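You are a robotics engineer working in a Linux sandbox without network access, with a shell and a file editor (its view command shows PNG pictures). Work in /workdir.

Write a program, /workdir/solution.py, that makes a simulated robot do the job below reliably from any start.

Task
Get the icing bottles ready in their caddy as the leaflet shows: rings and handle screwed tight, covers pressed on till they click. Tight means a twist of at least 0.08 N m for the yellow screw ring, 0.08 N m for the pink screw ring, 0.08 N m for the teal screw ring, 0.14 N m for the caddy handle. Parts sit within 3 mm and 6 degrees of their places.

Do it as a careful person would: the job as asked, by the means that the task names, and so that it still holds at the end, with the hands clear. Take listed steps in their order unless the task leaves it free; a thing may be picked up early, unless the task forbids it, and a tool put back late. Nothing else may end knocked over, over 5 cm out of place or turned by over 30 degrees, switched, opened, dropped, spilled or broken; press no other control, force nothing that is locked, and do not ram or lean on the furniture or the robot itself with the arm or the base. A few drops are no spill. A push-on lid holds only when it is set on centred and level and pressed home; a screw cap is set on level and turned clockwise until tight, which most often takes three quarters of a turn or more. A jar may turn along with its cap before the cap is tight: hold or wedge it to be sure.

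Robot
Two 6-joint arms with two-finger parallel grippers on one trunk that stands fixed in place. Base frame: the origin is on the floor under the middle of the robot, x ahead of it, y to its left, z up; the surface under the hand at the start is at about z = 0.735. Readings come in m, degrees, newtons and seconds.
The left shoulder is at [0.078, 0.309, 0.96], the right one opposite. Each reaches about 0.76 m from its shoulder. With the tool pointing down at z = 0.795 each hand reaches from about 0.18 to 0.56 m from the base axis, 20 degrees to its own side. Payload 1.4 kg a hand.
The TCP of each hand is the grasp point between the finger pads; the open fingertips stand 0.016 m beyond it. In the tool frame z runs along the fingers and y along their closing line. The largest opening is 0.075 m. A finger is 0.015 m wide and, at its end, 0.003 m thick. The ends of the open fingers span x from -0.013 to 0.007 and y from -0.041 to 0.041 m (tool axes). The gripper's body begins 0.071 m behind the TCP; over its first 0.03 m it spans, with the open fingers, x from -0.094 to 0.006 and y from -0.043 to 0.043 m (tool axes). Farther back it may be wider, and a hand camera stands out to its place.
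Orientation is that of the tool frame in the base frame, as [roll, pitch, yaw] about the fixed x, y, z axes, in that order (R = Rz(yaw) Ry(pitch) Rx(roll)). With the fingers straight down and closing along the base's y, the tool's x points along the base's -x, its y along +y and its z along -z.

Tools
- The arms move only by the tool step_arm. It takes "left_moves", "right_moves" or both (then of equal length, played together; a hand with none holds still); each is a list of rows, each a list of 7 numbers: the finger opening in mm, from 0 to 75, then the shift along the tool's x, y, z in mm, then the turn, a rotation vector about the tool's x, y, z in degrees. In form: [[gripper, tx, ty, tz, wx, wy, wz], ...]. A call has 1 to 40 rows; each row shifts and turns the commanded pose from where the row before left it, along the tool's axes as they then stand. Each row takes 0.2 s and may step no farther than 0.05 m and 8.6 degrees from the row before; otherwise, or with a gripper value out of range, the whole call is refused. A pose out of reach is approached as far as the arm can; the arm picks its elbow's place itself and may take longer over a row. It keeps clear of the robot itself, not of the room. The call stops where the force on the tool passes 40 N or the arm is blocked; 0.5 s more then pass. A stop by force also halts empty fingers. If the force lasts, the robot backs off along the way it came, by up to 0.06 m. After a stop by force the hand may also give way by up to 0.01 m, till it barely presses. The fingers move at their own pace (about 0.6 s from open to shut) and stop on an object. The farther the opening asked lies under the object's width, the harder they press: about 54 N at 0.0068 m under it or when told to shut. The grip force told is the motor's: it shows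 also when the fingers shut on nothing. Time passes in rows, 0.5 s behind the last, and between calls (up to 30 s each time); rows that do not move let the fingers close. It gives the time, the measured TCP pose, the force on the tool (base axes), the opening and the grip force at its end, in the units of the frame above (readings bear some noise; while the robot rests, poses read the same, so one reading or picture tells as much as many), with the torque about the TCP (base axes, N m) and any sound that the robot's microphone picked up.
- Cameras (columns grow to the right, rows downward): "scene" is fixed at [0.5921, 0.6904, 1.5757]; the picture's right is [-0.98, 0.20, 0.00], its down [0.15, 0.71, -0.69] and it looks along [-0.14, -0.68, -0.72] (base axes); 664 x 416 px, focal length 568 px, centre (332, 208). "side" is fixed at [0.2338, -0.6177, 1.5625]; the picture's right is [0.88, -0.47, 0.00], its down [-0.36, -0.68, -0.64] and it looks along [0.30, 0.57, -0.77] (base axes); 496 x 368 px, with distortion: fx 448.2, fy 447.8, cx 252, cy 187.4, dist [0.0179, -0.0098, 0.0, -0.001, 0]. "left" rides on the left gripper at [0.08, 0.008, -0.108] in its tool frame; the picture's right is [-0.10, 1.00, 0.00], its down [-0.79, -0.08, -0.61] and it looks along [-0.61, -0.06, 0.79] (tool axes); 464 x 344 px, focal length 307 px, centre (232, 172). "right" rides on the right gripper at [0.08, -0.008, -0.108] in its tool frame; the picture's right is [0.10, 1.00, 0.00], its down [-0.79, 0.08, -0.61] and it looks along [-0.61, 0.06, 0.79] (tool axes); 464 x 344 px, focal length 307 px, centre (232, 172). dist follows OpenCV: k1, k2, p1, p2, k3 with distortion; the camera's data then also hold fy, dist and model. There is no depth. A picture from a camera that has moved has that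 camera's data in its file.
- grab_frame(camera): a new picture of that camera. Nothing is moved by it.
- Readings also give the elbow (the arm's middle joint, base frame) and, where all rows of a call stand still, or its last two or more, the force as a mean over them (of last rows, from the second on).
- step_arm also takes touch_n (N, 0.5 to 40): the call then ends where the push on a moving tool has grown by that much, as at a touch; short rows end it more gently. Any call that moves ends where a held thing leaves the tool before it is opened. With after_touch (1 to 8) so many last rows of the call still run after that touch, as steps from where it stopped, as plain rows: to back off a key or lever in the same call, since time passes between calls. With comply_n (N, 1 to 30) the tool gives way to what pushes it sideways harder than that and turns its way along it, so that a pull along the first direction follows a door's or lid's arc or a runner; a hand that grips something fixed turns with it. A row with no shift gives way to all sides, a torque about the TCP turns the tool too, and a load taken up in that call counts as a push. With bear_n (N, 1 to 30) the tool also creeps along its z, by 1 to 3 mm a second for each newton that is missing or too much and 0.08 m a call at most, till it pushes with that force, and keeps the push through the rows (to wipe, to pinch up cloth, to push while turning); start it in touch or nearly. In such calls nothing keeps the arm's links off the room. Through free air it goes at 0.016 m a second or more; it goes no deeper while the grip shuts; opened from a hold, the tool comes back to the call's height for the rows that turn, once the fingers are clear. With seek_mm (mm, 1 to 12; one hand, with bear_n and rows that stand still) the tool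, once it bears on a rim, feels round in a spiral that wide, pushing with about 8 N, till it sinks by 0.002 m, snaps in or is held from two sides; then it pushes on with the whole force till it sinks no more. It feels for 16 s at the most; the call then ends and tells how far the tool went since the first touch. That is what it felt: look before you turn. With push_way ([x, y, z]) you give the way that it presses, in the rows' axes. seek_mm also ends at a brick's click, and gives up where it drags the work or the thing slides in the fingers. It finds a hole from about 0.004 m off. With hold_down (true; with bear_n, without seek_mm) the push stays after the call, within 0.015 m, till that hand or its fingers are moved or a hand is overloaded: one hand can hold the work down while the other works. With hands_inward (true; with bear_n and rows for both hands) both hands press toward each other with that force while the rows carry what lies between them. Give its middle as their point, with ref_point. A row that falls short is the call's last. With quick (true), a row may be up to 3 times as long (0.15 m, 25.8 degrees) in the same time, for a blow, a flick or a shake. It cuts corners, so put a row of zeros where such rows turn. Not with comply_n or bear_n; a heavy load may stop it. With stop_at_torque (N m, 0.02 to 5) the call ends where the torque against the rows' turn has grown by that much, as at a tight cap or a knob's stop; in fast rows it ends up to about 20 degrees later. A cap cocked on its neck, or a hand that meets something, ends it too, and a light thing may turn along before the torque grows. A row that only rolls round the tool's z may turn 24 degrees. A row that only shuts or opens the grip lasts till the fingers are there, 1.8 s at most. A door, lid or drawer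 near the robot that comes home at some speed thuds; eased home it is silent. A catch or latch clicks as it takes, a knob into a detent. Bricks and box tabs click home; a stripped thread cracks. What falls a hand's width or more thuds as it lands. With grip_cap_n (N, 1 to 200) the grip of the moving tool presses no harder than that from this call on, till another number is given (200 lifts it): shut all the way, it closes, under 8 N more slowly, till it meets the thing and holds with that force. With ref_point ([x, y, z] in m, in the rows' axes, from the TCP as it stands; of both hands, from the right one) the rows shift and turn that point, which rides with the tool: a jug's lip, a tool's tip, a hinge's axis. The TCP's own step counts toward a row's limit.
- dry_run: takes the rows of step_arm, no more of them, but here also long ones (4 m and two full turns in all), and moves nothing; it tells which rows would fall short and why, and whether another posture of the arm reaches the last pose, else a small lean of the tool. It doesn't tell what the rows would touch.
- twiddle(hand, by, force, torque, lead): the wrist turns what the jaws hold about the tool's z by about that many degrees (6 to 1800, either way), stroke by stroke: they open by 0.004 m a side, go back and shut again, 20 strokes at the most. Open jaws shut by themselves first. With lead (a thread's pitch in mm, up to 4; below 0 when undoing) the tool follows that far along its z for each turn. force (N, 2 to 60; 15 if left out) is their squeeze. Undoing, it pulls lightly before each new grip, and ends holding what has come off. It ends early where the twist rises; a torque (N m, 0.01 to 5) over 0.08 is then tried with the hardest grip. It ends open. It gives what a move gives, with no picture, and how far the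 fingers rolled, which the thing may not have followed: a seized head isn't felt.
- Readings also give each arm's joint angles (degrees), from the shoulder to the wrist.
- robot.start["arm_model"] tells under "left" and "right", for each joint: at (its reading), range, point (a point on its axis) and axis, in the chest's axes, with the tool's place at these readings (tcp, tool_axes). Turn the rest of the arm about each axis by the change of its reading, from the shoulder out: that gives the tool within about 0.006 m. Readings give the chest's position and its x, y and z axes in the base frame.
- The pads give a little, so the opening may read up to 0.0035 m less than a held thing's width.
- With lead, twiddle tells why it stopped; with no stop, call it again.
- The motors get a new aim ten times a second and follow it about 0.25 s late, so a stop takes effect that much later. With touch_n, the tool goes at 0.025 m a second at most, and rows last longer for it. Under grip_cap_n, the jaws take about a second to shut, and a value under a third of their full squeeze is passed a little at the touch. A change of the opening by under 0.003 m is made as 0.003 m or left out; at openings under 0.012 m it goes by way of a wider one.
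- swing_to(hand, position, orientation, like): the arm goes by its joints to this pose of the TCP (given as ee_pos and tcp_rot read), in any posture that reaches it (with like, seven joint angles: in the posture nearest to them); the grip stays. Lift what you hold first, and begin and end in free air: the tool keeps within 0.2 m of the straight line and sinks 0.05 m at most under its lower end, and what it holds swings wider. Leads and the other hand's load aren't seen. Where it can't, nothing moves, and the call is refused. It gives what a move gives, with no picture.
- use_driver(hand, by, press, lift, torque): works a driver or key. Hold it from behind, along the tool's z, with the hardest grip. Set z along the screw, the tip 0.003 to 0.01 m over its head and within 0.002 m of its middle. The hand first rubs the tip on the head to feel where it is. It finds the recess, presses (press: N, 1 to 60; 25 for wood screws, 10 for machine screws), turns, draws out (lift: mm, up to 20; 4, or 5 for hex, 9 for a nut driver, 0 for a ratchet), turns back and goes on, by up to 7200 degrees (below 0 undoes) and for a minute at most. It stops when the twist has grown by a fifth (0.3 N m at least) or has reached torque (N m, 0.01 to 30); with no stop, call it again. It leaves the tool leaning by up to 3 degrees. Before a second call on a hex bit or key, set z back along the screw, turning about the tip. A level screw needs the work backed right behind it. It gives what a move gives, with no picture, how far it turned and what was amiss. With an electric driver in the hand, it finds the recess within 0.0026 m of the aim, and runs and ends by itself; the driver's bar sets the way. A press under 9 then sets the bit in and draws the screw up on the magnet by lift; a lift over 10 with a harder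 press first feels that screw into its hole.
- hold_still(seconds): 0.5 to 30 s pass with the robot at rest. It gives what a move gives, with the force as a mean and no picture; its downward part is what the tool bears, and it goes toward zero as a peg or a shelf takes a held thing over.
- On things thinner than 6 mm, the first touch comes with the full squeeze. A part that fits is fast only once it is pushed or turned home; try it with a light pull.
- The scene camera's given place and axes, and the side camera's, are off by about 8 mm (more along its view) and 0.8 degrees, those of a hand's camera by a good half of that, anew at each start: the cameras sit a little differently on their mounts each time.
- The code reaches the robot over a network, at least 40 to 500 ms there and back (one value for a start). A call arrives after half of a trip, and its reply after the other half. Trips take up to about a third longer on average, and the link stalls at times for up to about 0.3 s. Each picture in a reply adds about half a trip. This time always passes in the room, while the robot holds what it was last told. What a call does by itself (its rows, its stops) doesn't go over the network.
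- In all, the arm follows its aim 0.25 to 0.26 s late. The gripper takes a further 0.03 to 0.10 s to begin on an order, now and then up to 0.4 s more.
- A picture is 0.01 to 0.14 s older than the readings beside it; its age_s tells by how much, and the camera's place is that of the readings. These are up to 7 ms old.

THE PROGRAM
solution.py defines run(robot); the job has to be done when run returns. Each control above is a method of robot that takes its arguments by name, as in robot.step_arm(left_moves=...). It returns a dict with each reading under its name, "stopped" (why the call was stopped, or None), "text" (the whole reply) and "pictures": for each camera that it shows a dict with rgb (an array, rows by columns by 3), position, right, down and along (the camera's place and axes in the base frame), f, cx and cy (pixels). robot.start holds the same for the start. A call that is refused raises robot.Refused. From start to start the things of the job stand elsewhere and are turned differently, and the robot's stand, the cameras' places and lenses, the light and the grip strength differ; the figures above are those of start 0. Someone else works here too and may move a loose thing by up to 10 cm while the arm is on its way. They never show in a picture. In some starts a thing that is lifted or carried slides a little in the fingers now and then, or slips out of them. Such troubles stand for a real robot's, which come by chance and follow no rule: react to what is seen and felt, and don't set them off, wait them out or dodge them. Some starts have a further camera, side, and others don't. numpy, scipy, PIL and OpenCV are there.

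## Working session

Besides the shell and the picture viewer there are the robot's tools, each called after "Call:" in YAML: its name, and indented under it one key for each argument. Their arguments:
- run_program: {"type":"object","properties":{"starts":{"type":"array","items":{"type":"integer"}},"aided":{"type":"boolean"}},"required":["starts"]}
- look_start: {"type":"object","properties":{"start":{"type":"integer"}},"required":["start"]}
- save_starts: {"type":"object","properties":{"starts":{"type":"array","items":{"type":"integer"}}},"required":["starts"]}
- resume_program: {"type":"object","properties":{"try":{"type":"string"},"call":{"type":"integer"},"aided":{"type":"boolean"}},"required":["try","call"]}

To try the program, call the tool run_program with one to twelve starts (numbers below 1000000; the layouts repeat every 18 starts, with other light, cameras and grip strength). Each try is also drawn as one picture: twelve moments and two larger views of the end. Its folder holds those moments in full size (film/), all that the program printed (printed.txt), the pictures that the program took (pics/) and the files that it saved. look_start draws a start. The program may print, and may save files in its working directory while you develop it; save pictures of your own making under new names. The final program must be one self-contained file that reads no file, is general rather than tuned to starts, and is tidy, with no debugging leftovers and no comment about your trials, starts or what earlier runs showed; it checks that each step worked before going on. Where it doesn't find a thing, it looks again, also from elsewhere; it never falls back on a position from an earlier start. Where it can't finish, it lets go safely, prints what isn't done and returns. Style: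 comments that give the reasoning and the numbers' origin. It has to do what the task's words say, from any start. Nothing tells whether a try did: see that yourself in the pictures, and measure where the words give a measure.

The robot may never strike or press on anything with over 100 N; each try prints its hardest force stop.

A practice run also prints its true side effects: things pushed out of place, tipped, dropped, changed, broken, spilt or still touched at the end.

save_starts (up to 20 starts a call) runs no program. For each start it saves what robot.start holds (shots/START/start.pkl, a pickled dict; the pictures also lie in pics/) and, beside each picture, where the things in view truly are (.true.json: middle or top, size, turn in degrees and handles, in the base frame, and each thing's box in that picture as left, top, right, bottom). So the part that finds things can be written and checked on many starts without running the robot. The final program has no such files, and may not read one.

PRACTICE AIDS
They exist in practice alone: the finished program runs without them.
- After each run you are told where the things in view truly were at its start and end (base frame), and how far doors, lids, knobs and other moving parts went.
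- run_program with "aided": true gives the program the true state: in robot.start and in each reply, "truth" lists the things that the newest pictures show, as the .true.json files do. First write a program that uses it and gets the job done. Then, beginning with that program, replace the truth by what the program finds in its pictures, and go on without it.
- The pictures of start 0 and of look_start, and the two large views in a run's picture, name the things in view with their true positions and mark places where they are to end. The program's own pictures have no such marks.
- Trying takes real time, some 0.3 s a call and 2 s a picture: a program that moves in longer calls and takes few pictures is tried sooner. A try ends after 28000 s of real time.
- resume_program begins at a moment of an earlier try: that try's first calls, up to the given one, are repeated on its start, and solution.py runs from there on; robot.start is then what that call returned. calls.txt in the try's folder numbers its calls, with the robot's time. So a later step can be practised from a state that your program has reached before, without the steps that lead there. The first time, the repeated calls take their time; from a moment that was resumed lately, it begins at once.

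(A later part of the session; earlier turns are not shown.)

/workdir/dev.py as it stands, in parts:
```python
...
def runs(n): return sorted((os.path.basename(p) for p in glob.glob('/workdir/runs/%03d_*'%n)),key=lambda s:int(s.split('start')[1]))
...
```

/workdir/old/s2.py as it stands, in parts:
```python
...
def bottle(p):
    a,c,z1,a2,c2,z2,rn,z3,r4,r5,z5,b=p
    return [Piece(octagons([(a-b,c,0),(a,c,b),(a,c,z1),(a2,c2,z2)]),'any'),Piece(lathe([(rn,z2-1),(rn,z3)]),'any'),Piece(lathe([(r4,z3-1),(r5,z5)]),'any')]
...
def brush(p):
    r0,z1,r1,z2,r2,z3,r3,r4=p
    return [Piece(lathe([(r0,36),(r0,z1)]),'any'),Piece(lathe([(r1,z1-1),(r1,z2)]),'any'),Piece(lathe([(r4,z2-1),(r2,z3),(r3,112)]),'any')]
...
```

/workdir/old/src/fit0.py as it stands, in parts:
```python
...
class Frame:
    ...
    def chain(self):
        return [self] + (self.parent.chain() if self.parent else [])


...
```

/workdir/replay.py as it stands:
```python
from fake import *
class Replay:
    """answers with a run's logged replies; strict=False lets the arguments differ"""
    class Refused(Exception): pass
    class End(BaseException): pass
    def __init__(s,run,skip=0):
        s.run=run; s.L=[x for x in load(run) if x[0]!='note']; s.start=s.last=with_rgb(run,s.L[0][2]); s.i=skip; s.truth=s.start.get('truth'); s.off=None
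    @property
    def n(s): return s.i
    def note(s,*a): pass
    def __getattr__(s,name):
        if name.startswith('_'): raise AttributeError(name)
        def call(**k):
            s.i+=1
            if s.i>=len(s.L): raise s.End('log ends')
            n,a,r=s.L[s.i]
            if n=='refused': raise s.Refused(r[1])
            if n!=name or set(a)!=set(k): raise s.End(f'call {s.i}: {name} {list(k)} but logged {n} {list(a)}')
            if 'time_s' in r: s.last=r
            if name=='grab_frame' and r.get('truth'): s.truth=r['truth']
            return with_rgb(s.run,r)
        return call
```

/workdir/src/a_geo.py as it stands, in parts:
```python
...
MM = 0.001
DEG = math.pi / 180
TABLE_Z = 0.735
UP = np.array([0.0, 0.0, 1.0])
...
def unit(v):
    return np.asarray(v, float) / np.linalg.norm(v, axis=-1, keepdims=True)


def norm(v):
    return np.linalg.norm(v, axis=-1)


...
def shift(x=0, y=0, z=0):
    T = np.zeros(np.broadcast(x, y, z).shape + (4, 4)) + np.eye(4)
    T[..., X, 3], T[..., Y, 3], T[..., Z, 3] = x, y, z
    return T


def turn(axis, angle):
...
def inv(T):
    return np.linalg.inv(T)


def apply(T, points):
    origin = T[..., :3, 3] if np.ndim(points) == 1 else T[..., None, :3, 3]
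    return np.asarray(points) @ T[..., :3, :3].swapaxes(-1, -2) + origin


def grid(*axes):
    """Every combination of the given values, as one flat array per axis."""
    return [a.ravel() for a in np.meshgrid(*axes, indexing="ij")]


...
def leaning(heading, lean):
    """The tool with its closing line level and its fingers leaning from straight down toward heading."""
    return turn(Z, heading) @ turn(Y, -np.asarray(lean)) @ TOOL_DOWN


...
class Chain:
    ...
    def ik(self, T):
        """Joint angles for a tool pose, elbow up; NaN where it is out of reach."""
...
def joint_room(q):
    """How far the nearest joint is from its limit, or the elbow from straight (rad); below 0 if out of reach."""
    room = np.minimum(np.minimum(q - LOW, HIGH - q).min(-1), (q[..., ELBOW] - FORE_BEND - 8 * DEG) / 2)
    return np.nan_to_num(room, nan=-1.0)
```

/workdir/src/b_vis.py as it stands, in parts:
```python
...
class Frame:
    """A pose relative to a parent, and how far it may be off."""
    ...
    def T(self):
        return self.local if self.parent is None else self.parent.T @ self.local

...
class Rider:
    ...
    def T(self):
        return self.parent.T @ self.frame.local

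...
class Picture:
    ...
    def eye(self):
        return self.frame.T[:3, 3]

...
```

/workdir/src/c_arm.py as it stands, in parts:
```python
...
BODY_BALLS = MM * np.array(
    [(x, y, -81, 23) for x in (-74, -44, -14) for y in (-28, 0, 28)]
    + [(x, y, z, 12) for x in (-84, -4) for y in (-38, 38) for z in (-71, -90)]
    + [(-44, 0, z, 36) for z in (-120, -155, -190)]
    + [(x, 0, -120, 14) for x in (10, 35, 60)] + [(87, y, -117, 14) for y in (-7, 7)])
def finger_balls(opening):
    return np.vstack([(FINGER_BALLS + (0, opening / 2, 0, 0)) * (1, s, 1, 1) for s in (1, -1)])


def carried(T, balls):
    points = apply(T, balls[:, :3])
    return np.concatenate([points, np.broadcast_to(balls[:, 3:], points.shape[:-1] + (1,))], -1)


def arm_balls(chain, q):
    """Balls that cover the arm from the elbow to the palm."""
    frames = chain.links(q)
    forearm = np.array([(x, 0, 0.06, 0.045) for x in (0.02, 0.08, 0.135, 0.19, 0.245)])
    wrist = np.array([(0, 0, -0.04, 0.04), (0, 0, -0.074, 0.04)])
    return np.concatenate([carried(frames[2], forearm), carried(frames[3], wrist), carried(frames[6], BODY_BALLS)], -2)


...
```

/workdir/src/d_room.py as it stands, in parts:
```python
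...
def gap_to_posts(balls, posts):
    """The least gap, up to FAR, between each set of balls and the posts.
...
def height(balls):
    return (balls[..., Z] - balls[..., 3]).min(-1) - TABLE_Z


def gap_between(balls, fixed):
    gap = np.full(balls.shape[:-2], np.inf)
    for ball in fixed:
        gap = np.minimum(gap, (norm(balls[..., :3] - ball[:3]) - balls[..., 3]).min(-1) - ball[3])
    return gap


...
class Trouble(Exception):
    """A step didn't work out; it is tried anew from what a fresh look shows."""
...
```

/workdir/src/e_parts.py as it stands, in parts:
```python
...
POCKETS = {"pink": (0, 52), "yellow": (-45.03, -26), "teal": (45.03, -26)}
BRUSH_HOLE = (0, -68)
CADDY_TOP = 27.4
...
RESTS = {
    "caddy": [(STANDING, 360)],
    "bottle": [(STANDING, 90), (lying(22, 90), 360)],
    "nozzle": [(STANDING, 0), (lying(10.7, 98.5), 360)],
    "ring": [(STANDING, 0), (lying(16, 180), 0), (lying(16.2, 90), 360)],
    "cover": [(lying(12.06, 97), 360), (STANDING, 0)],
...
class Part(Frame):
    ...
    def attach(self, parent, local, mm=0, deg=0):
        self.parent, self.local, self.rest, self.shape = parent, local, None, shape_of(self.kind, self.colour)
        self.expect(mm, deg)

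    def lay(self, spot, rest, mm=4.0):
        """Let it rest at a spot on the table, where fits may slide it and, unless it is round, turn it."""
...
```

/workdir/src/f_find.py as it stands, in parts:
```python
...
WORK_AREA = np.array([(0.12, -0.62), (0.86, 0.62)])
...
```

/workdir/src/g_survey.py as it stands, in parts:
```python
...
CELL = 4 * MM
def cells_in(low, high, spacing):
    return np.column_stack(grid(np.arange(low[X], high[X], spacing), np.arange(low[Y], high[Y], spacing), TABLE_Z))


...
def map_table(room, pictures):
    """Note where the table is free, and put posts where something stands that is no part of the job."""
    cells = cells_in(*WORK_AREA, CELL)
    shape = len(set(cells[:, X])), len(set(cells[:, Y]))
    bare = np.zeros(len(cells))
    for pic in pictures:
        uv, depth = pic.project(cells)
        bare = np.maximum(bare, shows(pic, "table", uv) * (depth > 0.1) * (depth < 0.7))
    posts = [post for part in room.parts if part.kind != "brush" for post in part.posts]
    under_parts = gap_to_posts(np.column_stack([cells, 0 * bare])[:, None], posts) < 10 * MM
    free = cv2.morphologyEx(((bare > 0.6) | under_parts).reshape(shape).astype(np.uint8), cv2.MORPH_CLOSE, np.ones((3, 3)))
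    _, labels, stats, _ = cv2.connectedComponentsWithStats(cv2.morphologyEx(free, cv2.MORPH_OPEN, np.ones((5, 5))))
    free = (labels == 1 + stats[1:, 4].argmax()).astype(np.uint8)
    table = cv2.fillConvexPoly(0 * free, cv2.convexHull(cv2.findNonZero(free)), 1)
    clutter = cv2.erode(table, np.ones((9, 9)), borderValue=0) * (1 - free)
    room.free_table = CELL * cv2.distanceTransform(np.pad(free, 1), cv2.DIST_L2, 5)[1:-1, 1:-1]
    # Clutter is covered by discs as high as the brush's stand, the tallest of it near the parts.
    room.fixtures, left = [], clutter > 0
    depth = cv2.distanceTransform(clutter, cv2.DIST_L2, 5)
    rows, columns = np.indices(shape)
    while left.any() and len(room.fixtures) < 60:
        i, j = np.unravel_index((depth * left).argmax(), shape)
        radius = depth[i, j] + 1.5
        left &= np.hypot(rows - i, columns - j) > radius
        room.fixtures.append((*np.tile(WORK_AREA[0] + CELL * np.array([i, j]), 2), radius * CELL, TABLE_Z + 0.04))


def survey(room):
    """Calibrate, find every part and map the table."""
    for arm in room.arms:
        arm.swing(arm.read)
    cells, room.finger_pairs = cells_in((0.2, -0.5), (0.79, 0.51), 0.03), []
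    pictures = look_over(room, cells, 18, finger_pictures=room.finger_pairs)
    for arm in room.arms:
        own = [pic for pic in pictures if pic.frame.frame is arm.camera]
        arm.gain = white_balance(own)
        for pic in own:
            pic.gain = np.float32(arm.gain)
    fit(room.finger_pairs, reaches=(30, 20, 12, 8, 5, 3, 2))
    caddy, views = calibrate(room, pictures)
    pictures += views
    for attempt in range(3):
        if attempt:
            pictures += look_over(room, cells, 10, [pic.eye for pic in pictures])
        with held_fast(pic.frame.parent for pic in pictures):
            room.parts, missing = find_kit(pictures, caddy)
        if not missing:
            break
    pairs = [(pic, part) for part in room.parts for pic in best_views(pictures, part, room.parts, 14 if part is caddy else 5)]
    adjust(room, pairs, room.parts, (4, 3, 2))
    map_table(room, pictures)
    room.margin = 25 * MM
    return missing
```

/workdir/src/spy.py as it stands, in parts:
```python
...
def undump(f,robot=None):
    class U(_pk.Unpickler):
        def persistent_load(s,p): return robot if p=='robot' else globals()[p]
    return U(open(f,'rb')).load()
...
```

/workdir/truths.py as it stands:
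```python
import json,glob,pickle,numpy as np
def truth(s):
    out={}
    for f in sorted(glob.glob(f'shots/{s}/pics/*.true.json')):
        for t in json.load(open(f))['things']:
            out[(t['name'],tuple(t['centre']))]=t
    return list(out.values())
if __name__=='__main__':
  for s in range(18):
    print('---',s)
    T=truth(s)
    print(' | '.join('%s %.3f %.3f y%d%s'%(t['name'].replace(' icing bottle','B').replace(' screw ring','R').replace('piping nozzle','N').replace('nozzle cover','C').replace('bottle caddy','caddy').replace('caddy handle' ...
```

View /workdir/tmp/p.png

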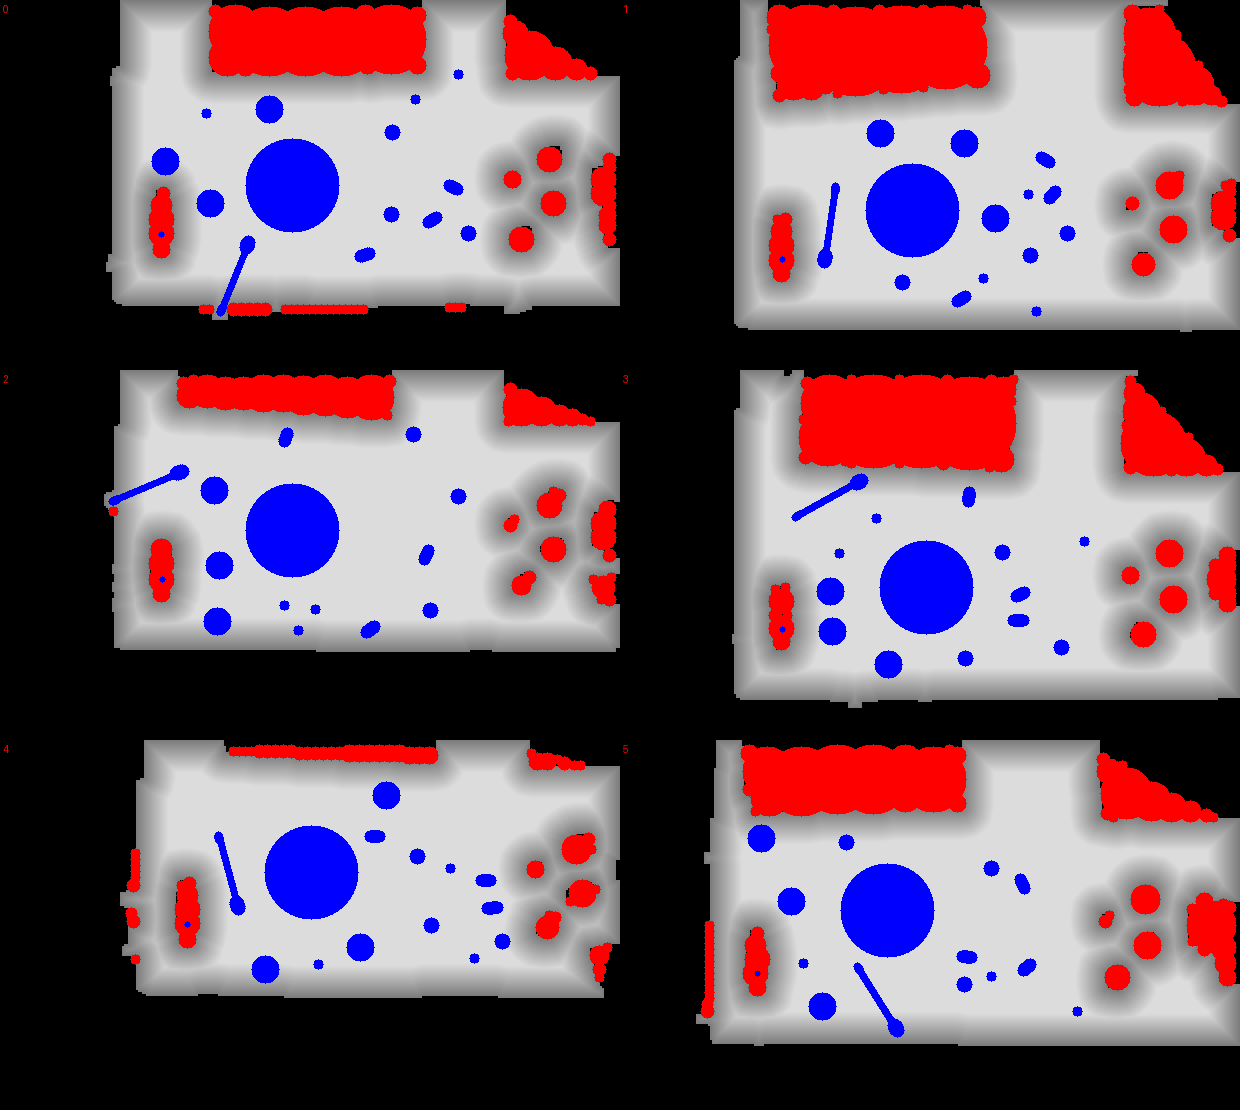

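```bash
cd /workdir && python3 - <<'EOF'
s=open('src/g_survey.py').read()
a=s.index('    table = cv2.fillConvexPoly'); b=s.index('def survey(room)')
s=s[:a]+'''    room.free_table = CELL * cv2.distanceTransform(np.pad(free, 1), cv2.DIST_L2, 5)[1:-1, 1:-1]
    table = cv2.fillConvexPoly(0 * free, cv2.convexHull(cv2.findNonZero(np.uint8(room.free_table > 0.025))), 1)
    clutter = cv2.morphologyEx(cv2.dilate(table, np.ones((5, 5))) * (1 - free), cv2.MORPH_OPEN, np.ones((3, 3)))
    room.fixtures = []
    for contour in cv2.findContours(clutter, cv2.RETR_EXTERNAL, cv2.CHAIN_APPROX_SIMPLE)[0]:
        corners = WORK_AREA[0] + CELL * cv2.boxPoints(cv2.minAreaRect(contour))[:, ::-1]
        short, long = sorted(corners[[1, 3]] - corners[0], key=norm)
        middle, half = corners.mean(0), (long - unit(long) * norm(short) * 0.8) / 2
        # The leaflets lie behind the far wall. Of the rest the brush's stand is the tallest near the parts, at 36 mm.
        if middle[X] < 0.72:
            room.fixtures.append((*(middle - half), *(middle + half), norm(short) / 2 + CELL / 2, TABLE_Z + 0.038))


'''+s[b:]
open('src/g_survey.py','w').write(s)
EOF
cat > src/h_plan.py <<'EOF'
# ---------------------------------------------------------------- choosing how to hold a part

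# The point between the pads (mm, tool axes) that is put on a part's axis: well inside the pads for a bottle, and
# 7 to 9 mm above the lowest corner of the fingers for things that are taken close over the table.
DEEP, SHALLOW, TIP = (-4, 0, 2), (0.5, 0, 9), (2, 0, 13)
# Grips across each kind: how far along its axis, the part's width there (mm) and the point of the pads.
GRIPS = {
    "bottle": [(62, 44, DEEP)],
    "nozzle": [(11.5, 17.9, SHALLOW), (7, 18.1, TIP)],
    "ring": [(11.5, 32.4, SHALLOW), (4.5, 32.4, SHALLOW)],
    "cover": [(11.5, 24.3, SHALLOW)],
    "handle": [(149, 29.2, SHALLOW)],
    "brush": [(56, 11.1, SHALLOW), (78, 10.7, SHALLOW), (58, 11.1, TIP)],
}
# The rests in which a part may be put down on its way, to be taken anew.
WAY_RESTS = {"bottle": (0,), "nozzle": (0,), "ring": (0, 2), "cover": (0, 1), "handle": (0,), "brush": (1,)}
FINGER_GAP = 7 * MM
# Costs are about 1 for an easy pose and 4 for a tight one; putting a part down on the way costs this much more.
DETOUR = 2.5


class Holds:
    """Poses of the tool relative to a part, up to a turn about the part's axis, with the part's width between the pads."""

    def __init__(self, part, actual=None):
        leans = np.arange(-180, 180, 5) * DEG
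        poses = [shift(0, 0, along * MM) @ leaning(0, leans) @ shift(*np.multiply(pad, -MM)) for along, _, pad in GRIPS[part.kind]]
        widths = [width * MM for _, width, _ in GRIPS[part.kind]]
        if part.kind == "cover":
            # Held by its ends, a cover can be taken with the hand leaning across it.
            poses.append(shift(0, 0, part.length / 2) @ turn(X, math.pi / 2) @ shift(*np.multiply(SHALLOW, -MM))[None])
            widths.append(part.length)
        self.width = np.repeat(widths, [len(group) for group in poses])
        self.poses = np.vstack(poses)
        apart = gap_between(carried(self.poses, BODY_BALLS), part.balls) > 3 * MM
        self.poses, self.width = self.poses[apart], self.width[apart]
        if actual:
            self.poses, self.width = np.vstack([self.poses, inv(part.local)[None]]), np.append(self.width, actual.width)
        self.spins = np.arange(0, 360, 90 if part.kind == "bottle" else 10) * DEG


def pose_costs(arm, tools, widths, posts, lift):
    """How awkward each tool pose is, with the fingers open round a part; infinite if it can't be had or lifted from."""
    q = arm.chain.ik(tools)
    cost, room = np.full(len(q), np.inf), joint_room(q)
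    rows = room > 2 * DEG
    room[rows] = np.minimum(room[rows], joint_room(arm.chain.ik(shift(0, 0, lift) @ tools[rows])) + DEG)
    for width in set(widths):
        rows = np.nonzero((room > 2 * DEG) & (widths == width))[0]
        bulk, fingers = arm_balls(arm.chain, q[rows]), carried(tools[rows], finger_balls(width + 2 * FINGER_GAP))
        above = (height(bulk) > 2 * MM) & (height(fingers) > 0.5 * MM)
        rows, bulk, fingers = rows[above], bulk[above], fingers[above]
        gap = np.minimum(gap_to_posts(np.concatenate([bulk, fingers], 1), posts), height(bulk) + 2 * MM)
        lean = np.arccos(-tools[rows, Z, Z])
        cost[rows] = (np.where(gap > 2.5 * MM, 5 / (1 + (gap / (6 * MM)) ** 2), np.inf) + 3 / (1 + (room[rows] / (5 * DEG)) ** 2)
                      + (lean / (45 * DEG)) ** 2 + 8 * tools[rows, Z, Y] ** 2)
    return cost


class Grips:
    """Every way in which either arm can hold a part at each of some spots. local is the part's pose at a spot."""

    def __init__(self, room, holds, spots, local, posts, lift, allowed=True):
        tools = local @ turn(Z, holds.spins) @ holds.poses[:, None]
        self.hold, spin = np.nonzero((np.abs(tools[..., Z, Y]) < 0.36) & (tools[..., Z, Z] < 0.1) & np.reshape(allowed, (-1, 1)))
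        self.tools = spots[:, None] @ tools[self.hold, spin]
        self.spin, self.holds = holds.spins[spin], holds
        self.cost = self.costs_with(room, posts, lift, self.tools)

    def costs_with(self, room, posts, lift, tools):
        widths = np.tile(self.holds.width[self.hold], len(tools))
        cost = [pose_costs(arm, tools.reshape(-1, 4, 4), widths, posts, lift) for arm in room.arms]
        return np.reshape(cost, (2,) + tools.shape[:2])

    def by_hold(self):
        """The least cost for each arm, spot and hold."""
        return np.stack([self.cost[..., self.hold == k].min(-1, initial=np.inf) for k in range(len(self.holds.width))], -1)

    def best(self, arm, hold, spot_costs=0):
        """The cost and the tool pose of the best way for one arm and hold, counting a further cost for each spot."""
        cost = np.where(self.hold == hold, self.cost[arm] + np.reshape(spot_costs, (-1, 1)), np.inf)
        return (cost.min(), self.tools[np.unravel_index(cost.argmin(), cost.shape)]) if cost.size else (np.inf, None)


def free_spots(room, part, rest):
    """Spots in the open, within easy reach, for a part in one of its rests."""
    local, period = RESTS[part.kind][rest]
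    cells = cells_in((0.27, -0.36), (0.63, 0.37), 0.03)
    gap = gap_to_posts(np.column_stack([cells, np.full(len(cells), 0.03)])[:, None], room.posts([part]))
    cells = cells[np.argsort(-gap + 0.02 * norm(cells[:, :2] - (0.42, 0)))[:140]]
    which, yaw = grid(np.arange(len(cells)), np.arange(0, max(period, 1), 15 if period < 360 else 20) * DEG)
    grip = apply(local, UP * GRIPS[part.kind][0][0] * MM)
    spots = shift(*cells[which].T) @ turn(Z, yaw) @ shift(*-grip[:2])
    balls = carried(spots @ local, part.balls)
    i, j = np.moveaxis(np.clip((balls[..., :2] - WORK_AREA[0]) / CELL, 0, np.array(room.free_table.shape) - 1).astype(int), -1, 0)
    good = (room.free_table[i, j] > balls[..., 3] + 0.02).all(1) & (gap_to_posts(balls, room.posts([part])) > 0.02)
    # Of many spots a spread-out few will do.
    kept = np.unique(which[good])
    return spots[good & np.isin(which, kept[::math.ceil(len(kept) / 30) or 1])]


class Plan:
    """The cheapest way from where a part is to its seat, if need be by way of places on the table.

    For a part that lies free it gives the arm, the tool's pose and the width to grip; for a held part the tool's pose
    at which to let go, and whether that is at the seat (rest is None) or on the table.
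    """

    def __init__(self, room, part, seat):
        holder = next((arm for arm in room.arms if arm.load is part), None)
        holds = Holds(part, holder)
        final = seat.grips(room, holds)
        onward = final.by_hold()[:, 0]
        if holder:
            start = np.full(onward.shape, np.inf)
            start[room.arms.index(holder), -1] = 0
        else:
            pull = 0.04 if part.kind == "brush" else 0.015
            here = Grips(room, holds, np.eye(4)[None], part.T, room.posts([part]), pull)
            start = here.by_hold()[:, 0]
        ends = [(final, 0, None)]
        if (start + onward).min() > DETOUR + 2.5:
            stops = {rest: Grips(room, holds, free_spots(room, part, rest), RESTS[part.kind][rest][0], room.posts([part]), 0.015)
                     for rest in WAY_RESTS[part.kind]}
            costs = {rest: stop.by_hold() for rest, stop in stops.items()}
            for _ in range(3):
                values = {rest: (cost + onward[:, None]).min((0, 2)) + DETOUR for rest, cost in costs.items()}
                for rest, cost in costs.items():
                    onward = np.minimum(onward, (cost + values[rest][:, None]).min(1, initial=np.inf))
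            ends += [(stops[rest], values[rest], rest) for rest in stops]
        self.cost = (start + onward).min()
        if np.isinf(self.cost):
            raise Trouble(f"no way was found to take the {part.name} to its place")
        index, hold = np.unravel_index((start + onward).argmin(), start.shape)
        self.arm, self.width = room.arms[index], holds.width[hold]
        (_, self.tool), self.rest = min(((grips.best(index, hold, value), rest) for grips, value, rest in ends), key=lambda end: end[0][0])
        self.then = self.tool @ inv(holds.poses[hold])
        if not holder:
            self.tool = here.best(index, hold)[1]


class Seat(Frame):
    """Where a part belongs, on the caddy or on a bottle. It is lowered into it from depth above."""

    def __init__(self, part, parent, at, depth, stack=(), stroke=0):
        super().__init__(shift(*np.multiply(at, MM)), parent)
        self.part, self.depth, self.stack, self.stroke = part, depth * MM, list(stack), stroke * DEG

    def grips(self, room, holds):
        """The fingers have to stay above the part's foot, and a hand near level can't be lined up by its wrist."""
        fingers = carried(holds.poses, finger_balls(0.02))
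        upright = (-holds.poses[:, Z, Z] > (-0.1 if self.part.kind == "handle" else 0.4)) & (np.abs(holds.poses[:, Z, Y]) < 0.2)
        allowed = upright & ((fingers[..., Z] - fingers[..., 3]).min(1) > 0.5 * MM)
        posts, lift = room.posts([self.part] + self.stack), self.depth + 0.01
        grips = Grips(room, holds, self.T[None], np.eye(4), posts, lift, allowed)
        if self.stroke:
            # What is screwed on gets its first turn in the same grip, so that the thread has it when the fingers open.
            for angle in (self.stroke / 2, self.stroke):
                turned = self.T @ turn(Z, -angle) @ inv(self.T) @ grips.tools
                grips.cost = np.maximum(grips.cost, grips.costs_with(room, posts, 0, turned))
        return grips


POCKET_FLOOR = 6.0


def seats_in_order(parts):
    """The leaflet's steps: bottles, nozzles, rings, covers, handle, brush. Nozzles and covers fit any bottle."""
    kinds = {kind: [part for part in parts if part.kind == kind] for kind in RESTS}
    caddy, bottles = kinds["caddy"][0], {part.colour: part for part in kinds["bottle"]}
    # The far bottle is served first, while nothing yet stands on those before it.
    colours = sorted(bottles, key=lambda colour: -apply(caddy.T, np.r_[POCKETS[colour], 0] * MM)[X])
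    seats = [Seat(bottles[c], caddy, (*POCKETS[c], POCKET_FLOOR), CADDY_TOP - POCKET_FLOOR) for c in colours]
    nozzles, rings = dict(zip(colours, kinds["nozzle"])), {part.colour: part for part in kinds["ring"]}
    seats += [Seat(nozzles[c], bottles[c], (0, 0, 93.5), 8.5, [bottles[c]]) for c in colours]
    seats += [Seat(rings[c], bottles[c], (0, 0, 81), 46.5, [bottles[c], nozzles[c]], 50) for c in colours]
    seats += [Seat(cover, bottles[c], (0, 0, 97), 30.5, [bottles[c], nozzles[c], rings[c]]) for c, cover in zip(colours, kinds["cover"])]
    seats.append(Seat(kinds["handle"][0], caddy, (0, 0, CADDY_TOP), 42 - CADDY_TOP, stroke=50))
    return seats + [Seat(kinds["brush"][0], caddy, (*BRUSH_HOLE, POCKET_FLOOR), CADDY_TOP - POCKET_FLOOR)]


EOF
cat > r3.py <<'EOF'
from r2 import *
import time
def virtual(room):
    out=[]
    for seat in seats_in_order(room.parts):
        p=seat.part; s=p.kind[:2]+':'; t=time.time()
        try:
            for k in range(4):
                P=Plan(room,p,seat); a=P.arm; lean=lambda T:np.arccos(-T[2,2])/DEG
                if k==0: s+='%.1f '%P.cost
                s+='%s%.0f'%(a.hand[0],lean(P.tool)); a.load=p; a.width=P.width; p.attach(Frame(P.tool),inv(P.tool)@p.T)
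                P=Plan(room,p,seat); a.load=None; s+='>%.0f'%lean(P.tool)
                if P.rest is None: break
                s+='s%d '%P.rest; p.lay(P.tool@p.local@inv(RESTS[p.kind][P.rest][0]),P.rest)
        except Trouble as e: s+='FAIL'
        for a in room.arms: a.load=None
        p.attach(seat,np.eye(4)); out.append(s+(' (%.0fs)'%(time.time()-t) if time.time()-t>5 else ''))
    return out
if __name__=='__main__':
  for run in runs(11)[int(sys.argv[1])::2]:
    if not os.path.exists(f'runs/{run}/survey.pkl'): continue
    room,pics=undump(f'runs/{run}/survey.pkl'); map_table(room,pics)
    print(run[9:],' | '.join(virtual(room)))
EOF
(python3 r3.py 0 > tmp/a.txt 2>&1 & python3 r3.py 1 > tmp/b.txt 2>&1; wait); cat tmp/a.txt tmp/b.txt | cut -c1-400
```

```text
0 bo:2.3 l40>40 | bo:0.8 l15>15 | bo:0.9 l10>10 | no:1.8 r35>35 | no:2.7 r45>45 | no:1.5 l30>30 | ri:1.9 r35>35 | ri:1.4 r30>30 | ri:0.8 r15>15 | co:4.1 r32>65 | co:4.1 r32>65 | co:3.1 r32>65 | ha:5.7 l18>18s0 l32>55 | br:0.9 l0>0
2 bo:1.9 l35>35 | bo:0.8 l15>15 | bo:1.7 l30>30 | no:2.0 l35>35 | no:0.8 l15>15 | no:1.0 r25>25 | ri:2.5 l40>40 | ri:2.1 r35>35 | ri:4.0 r50>50 | co:FAIL | co:5.5 r52>45 | co:3.0 r32>65 | ha:7.1 l20>18s0 l32>55 | br:1.0 l5>5
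4 bo:3.4 l50>50 | bo:1.5 l30>30 | bo:8.8 r60>60 | no:3.2 r45>45 | no:1.3 l30>30 | no:1.3 r30>30 | ri:5.0 r50>50 | ri:2.7 r40>40 | ri:1.5 r30>30 | co:7.5 r2>2s0 r37>60 | co:6.0 r3>3s0 r32>65 | co:FAIL | ha:5.6 l12>12s0 l32>55 | br:1.8 l15>15
8 bo:1.2 l15>15 | bo:0.7 l15>15 | bo:5.9 l55>55 | no:1.4 l25>25 | no:2.1 r40>40 | no:0.5 l5>5 | ri:3.2 l45>45 | ri:2.8 r40>40 | ri:1.0 l20>20 | co:3.7 r32>65 | co:6.3 r17>17s0 r32>65 | co:6.1 r13>13s0 r32>65 | ha:5.1 l10>85 | br:1.0 l0>0
13 bo:0.8 l5>5 | bo:0.8 l15>15 | bo:0.6 l5>5 | no:0.7 l10>10 | no:0.5 l5>5 | no:2.8 l40>40 | ri:3.2 l45>45 | ri:1.8 r35>35 | ri:3.8 r45>45 | co:7.0 r18>18s0 l32>65 | co:4.4 l52>45 | co:5.9 r2>2s0 r32>65 | ha:5.7 l17>17s0 l32>55 | br:1.1 l5>5
1 bo:1.3 r25>25 | bo:1.3 l25>25 | bo:1.4 r25>25 | no:0.8 l15>15 | no:0.9 r10>10 | no:0.6 r10>10 | ri:1.2 r25>25 | ri:0.7 l5>5 | ri:0.5 r10>10 | co:6.2 r3>3s0 r32>65 | co:3.1 r32>65 | co:4.3 r52>45 | ha:3.5 r24>65 | br:0.9 l0>0
3 bo:1.0 l15>15 | bo:0.9 l10>10 | bo:0.7 l10>10 | no:0.6 l5>5 | no:0.3 r0>0 | no:0.9 l20>20 | ri:0.9 r20>20 | ri:0.5 r10>10 | ri:0.7 r10>10 | co:7.2 r27>27s0 l32>65 | co:3.4 r32>65 | co:3.1 r32>65 | ha:7.0 l34>33s0 r32>55 | br:0.9 l0>0
10 bo:1.7 l20>20 | bo:1.0 l15>15 | bo:2.0 l35>35 | no:1.8 r35>35 | no:0.7 r5>5 | no:0.6 l0>0 | ri:3.2 r40>40 | ri:1.0 l20>20 | ri:1.7 r30>30 | co:3.6 r32>65 | co:5.9 r3>3s0 r32>65 | co:4.6 r52>45 | ha:3.3 l20>70 | br:1.0 l5>5
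```

```bash
cd /workdir && python3 - <<'EOF'
s=open('src/h_plan.py').read()
s=s.replace('''"ring": [(11.5, 32.4, SHALLOW), (4.5, 32.4, SHALLOW)],
    "cover": [(11.5, 24.3, SHALLOW)],''','''"ring": [(11.5, 32.4, SHALLOW), (4.5, 32.4, SHALLOW), (8, 32.4, TIP)],
    "cover": [(11.5, 24.3, SHALLOW), (5, 24.3, TIP), (17, 23.3, TIP)],''')
a=s.index('        leans = np.arange(-180'); b=s.index('        self.spins = ')
s=s[:a]+'''        holds = [(shift(0, 0, along * MM) @ leaning(0, lean), width * MM, pad)
                 for along, width, pad in GRIPS[part.kind] for lean in np.arange(-180, 180, 4) * DEG]
        if part.kind == "cover":
            # Held by its ends, a cover can be taken with the hand leaning across it.
            holds.append((shift(0, 0, part.length / 2) @ turn(X, math.pi / 2), part.length, TIP))
        holds = [(pose @ shift(*np.multiply(pad, -MM)), width, 2.0 * (pad == TIP)) for pose, width, pad in holds]
        holds = [hold for hold in holds if gap_between(carried(hold[0], BODY_BALLS), part.balls) > 3 * MM]
        holds += [(inv(part.local), actual.width, 0)] if actual else []
        self.poses, self.width, self.cost = (np.array(column) for column in zip(*holds))
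'''+s[b:]
s=s.replace("return np.reshape(cost, (2,) + tools.shape[:2])","return np.reshape(cost, (2,) + tools.shape[:2]) + self.holds.cost[self.hold] / 2")
open('src/h_plan.py','w').write(s)
EOF
python3 - <<'EOF'
import sys; sys.path.insert(0,'/workdir')
from truths import *
import os; os.chdir('/workdir')
for s in range(18):
    for t in truth(s):
        c=np.array(t['centre']); d=min(np.hypot(c[0]-.06,c[1]-y) for y in(.3,-.3))
        if d>0.645 and 'leaflet' not in t['name']: print(s,t['name'],c[:2],round(d,3))
EOF
cat > r4.py <<'EOF'
from r3 import *
for run in sys.argv[1:]:
    room,pics=undump(f'runs/{run}/survey.pkl'); map_table(room,pics); print(run[9:],' | '.join(virtual(room)[9:]))
EOF
python3 r4.py 011_start2 011_start4
```

```text
0 piping nozzle [ 0.712 -0.297] 0.652
2 teal screw ring [ 0.732 -0.206] 0.679
2 nozzle cover [0.725 0.049] 0.711
4 teal icing bottle [ 0.749 -0.152] 0.705
9 piping nozzle [ 0.684 -0.067] 0.666
9 teal icing bottle [0.679 0.029] 0.676
10 pink screw ring [ 0.646 -0.023] 0.648
14 piping nozzle [0.698 0.167] 0.652
16 piping nozzle [0.693 0.088] 0.668
17 yellow icing bottle [0.695 0.172] 0.648
2 co:FAIL (8s) | co:5.9 r5>5s0 r33>64 (16s) | co:3.1 r33>64 | ha:7.1 l19>17s0 l31>56 | br:1.0 l4>4
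4 co:7.5 r1>1s0 r37>60 (17s) | co:6.0 r3>3s0 r33>64 (13s) | co:10.4 r41>7s0 r33>64 (14s) | ha:5.6 l11>11s0 l31>56 | br:1.8 l16>16
```

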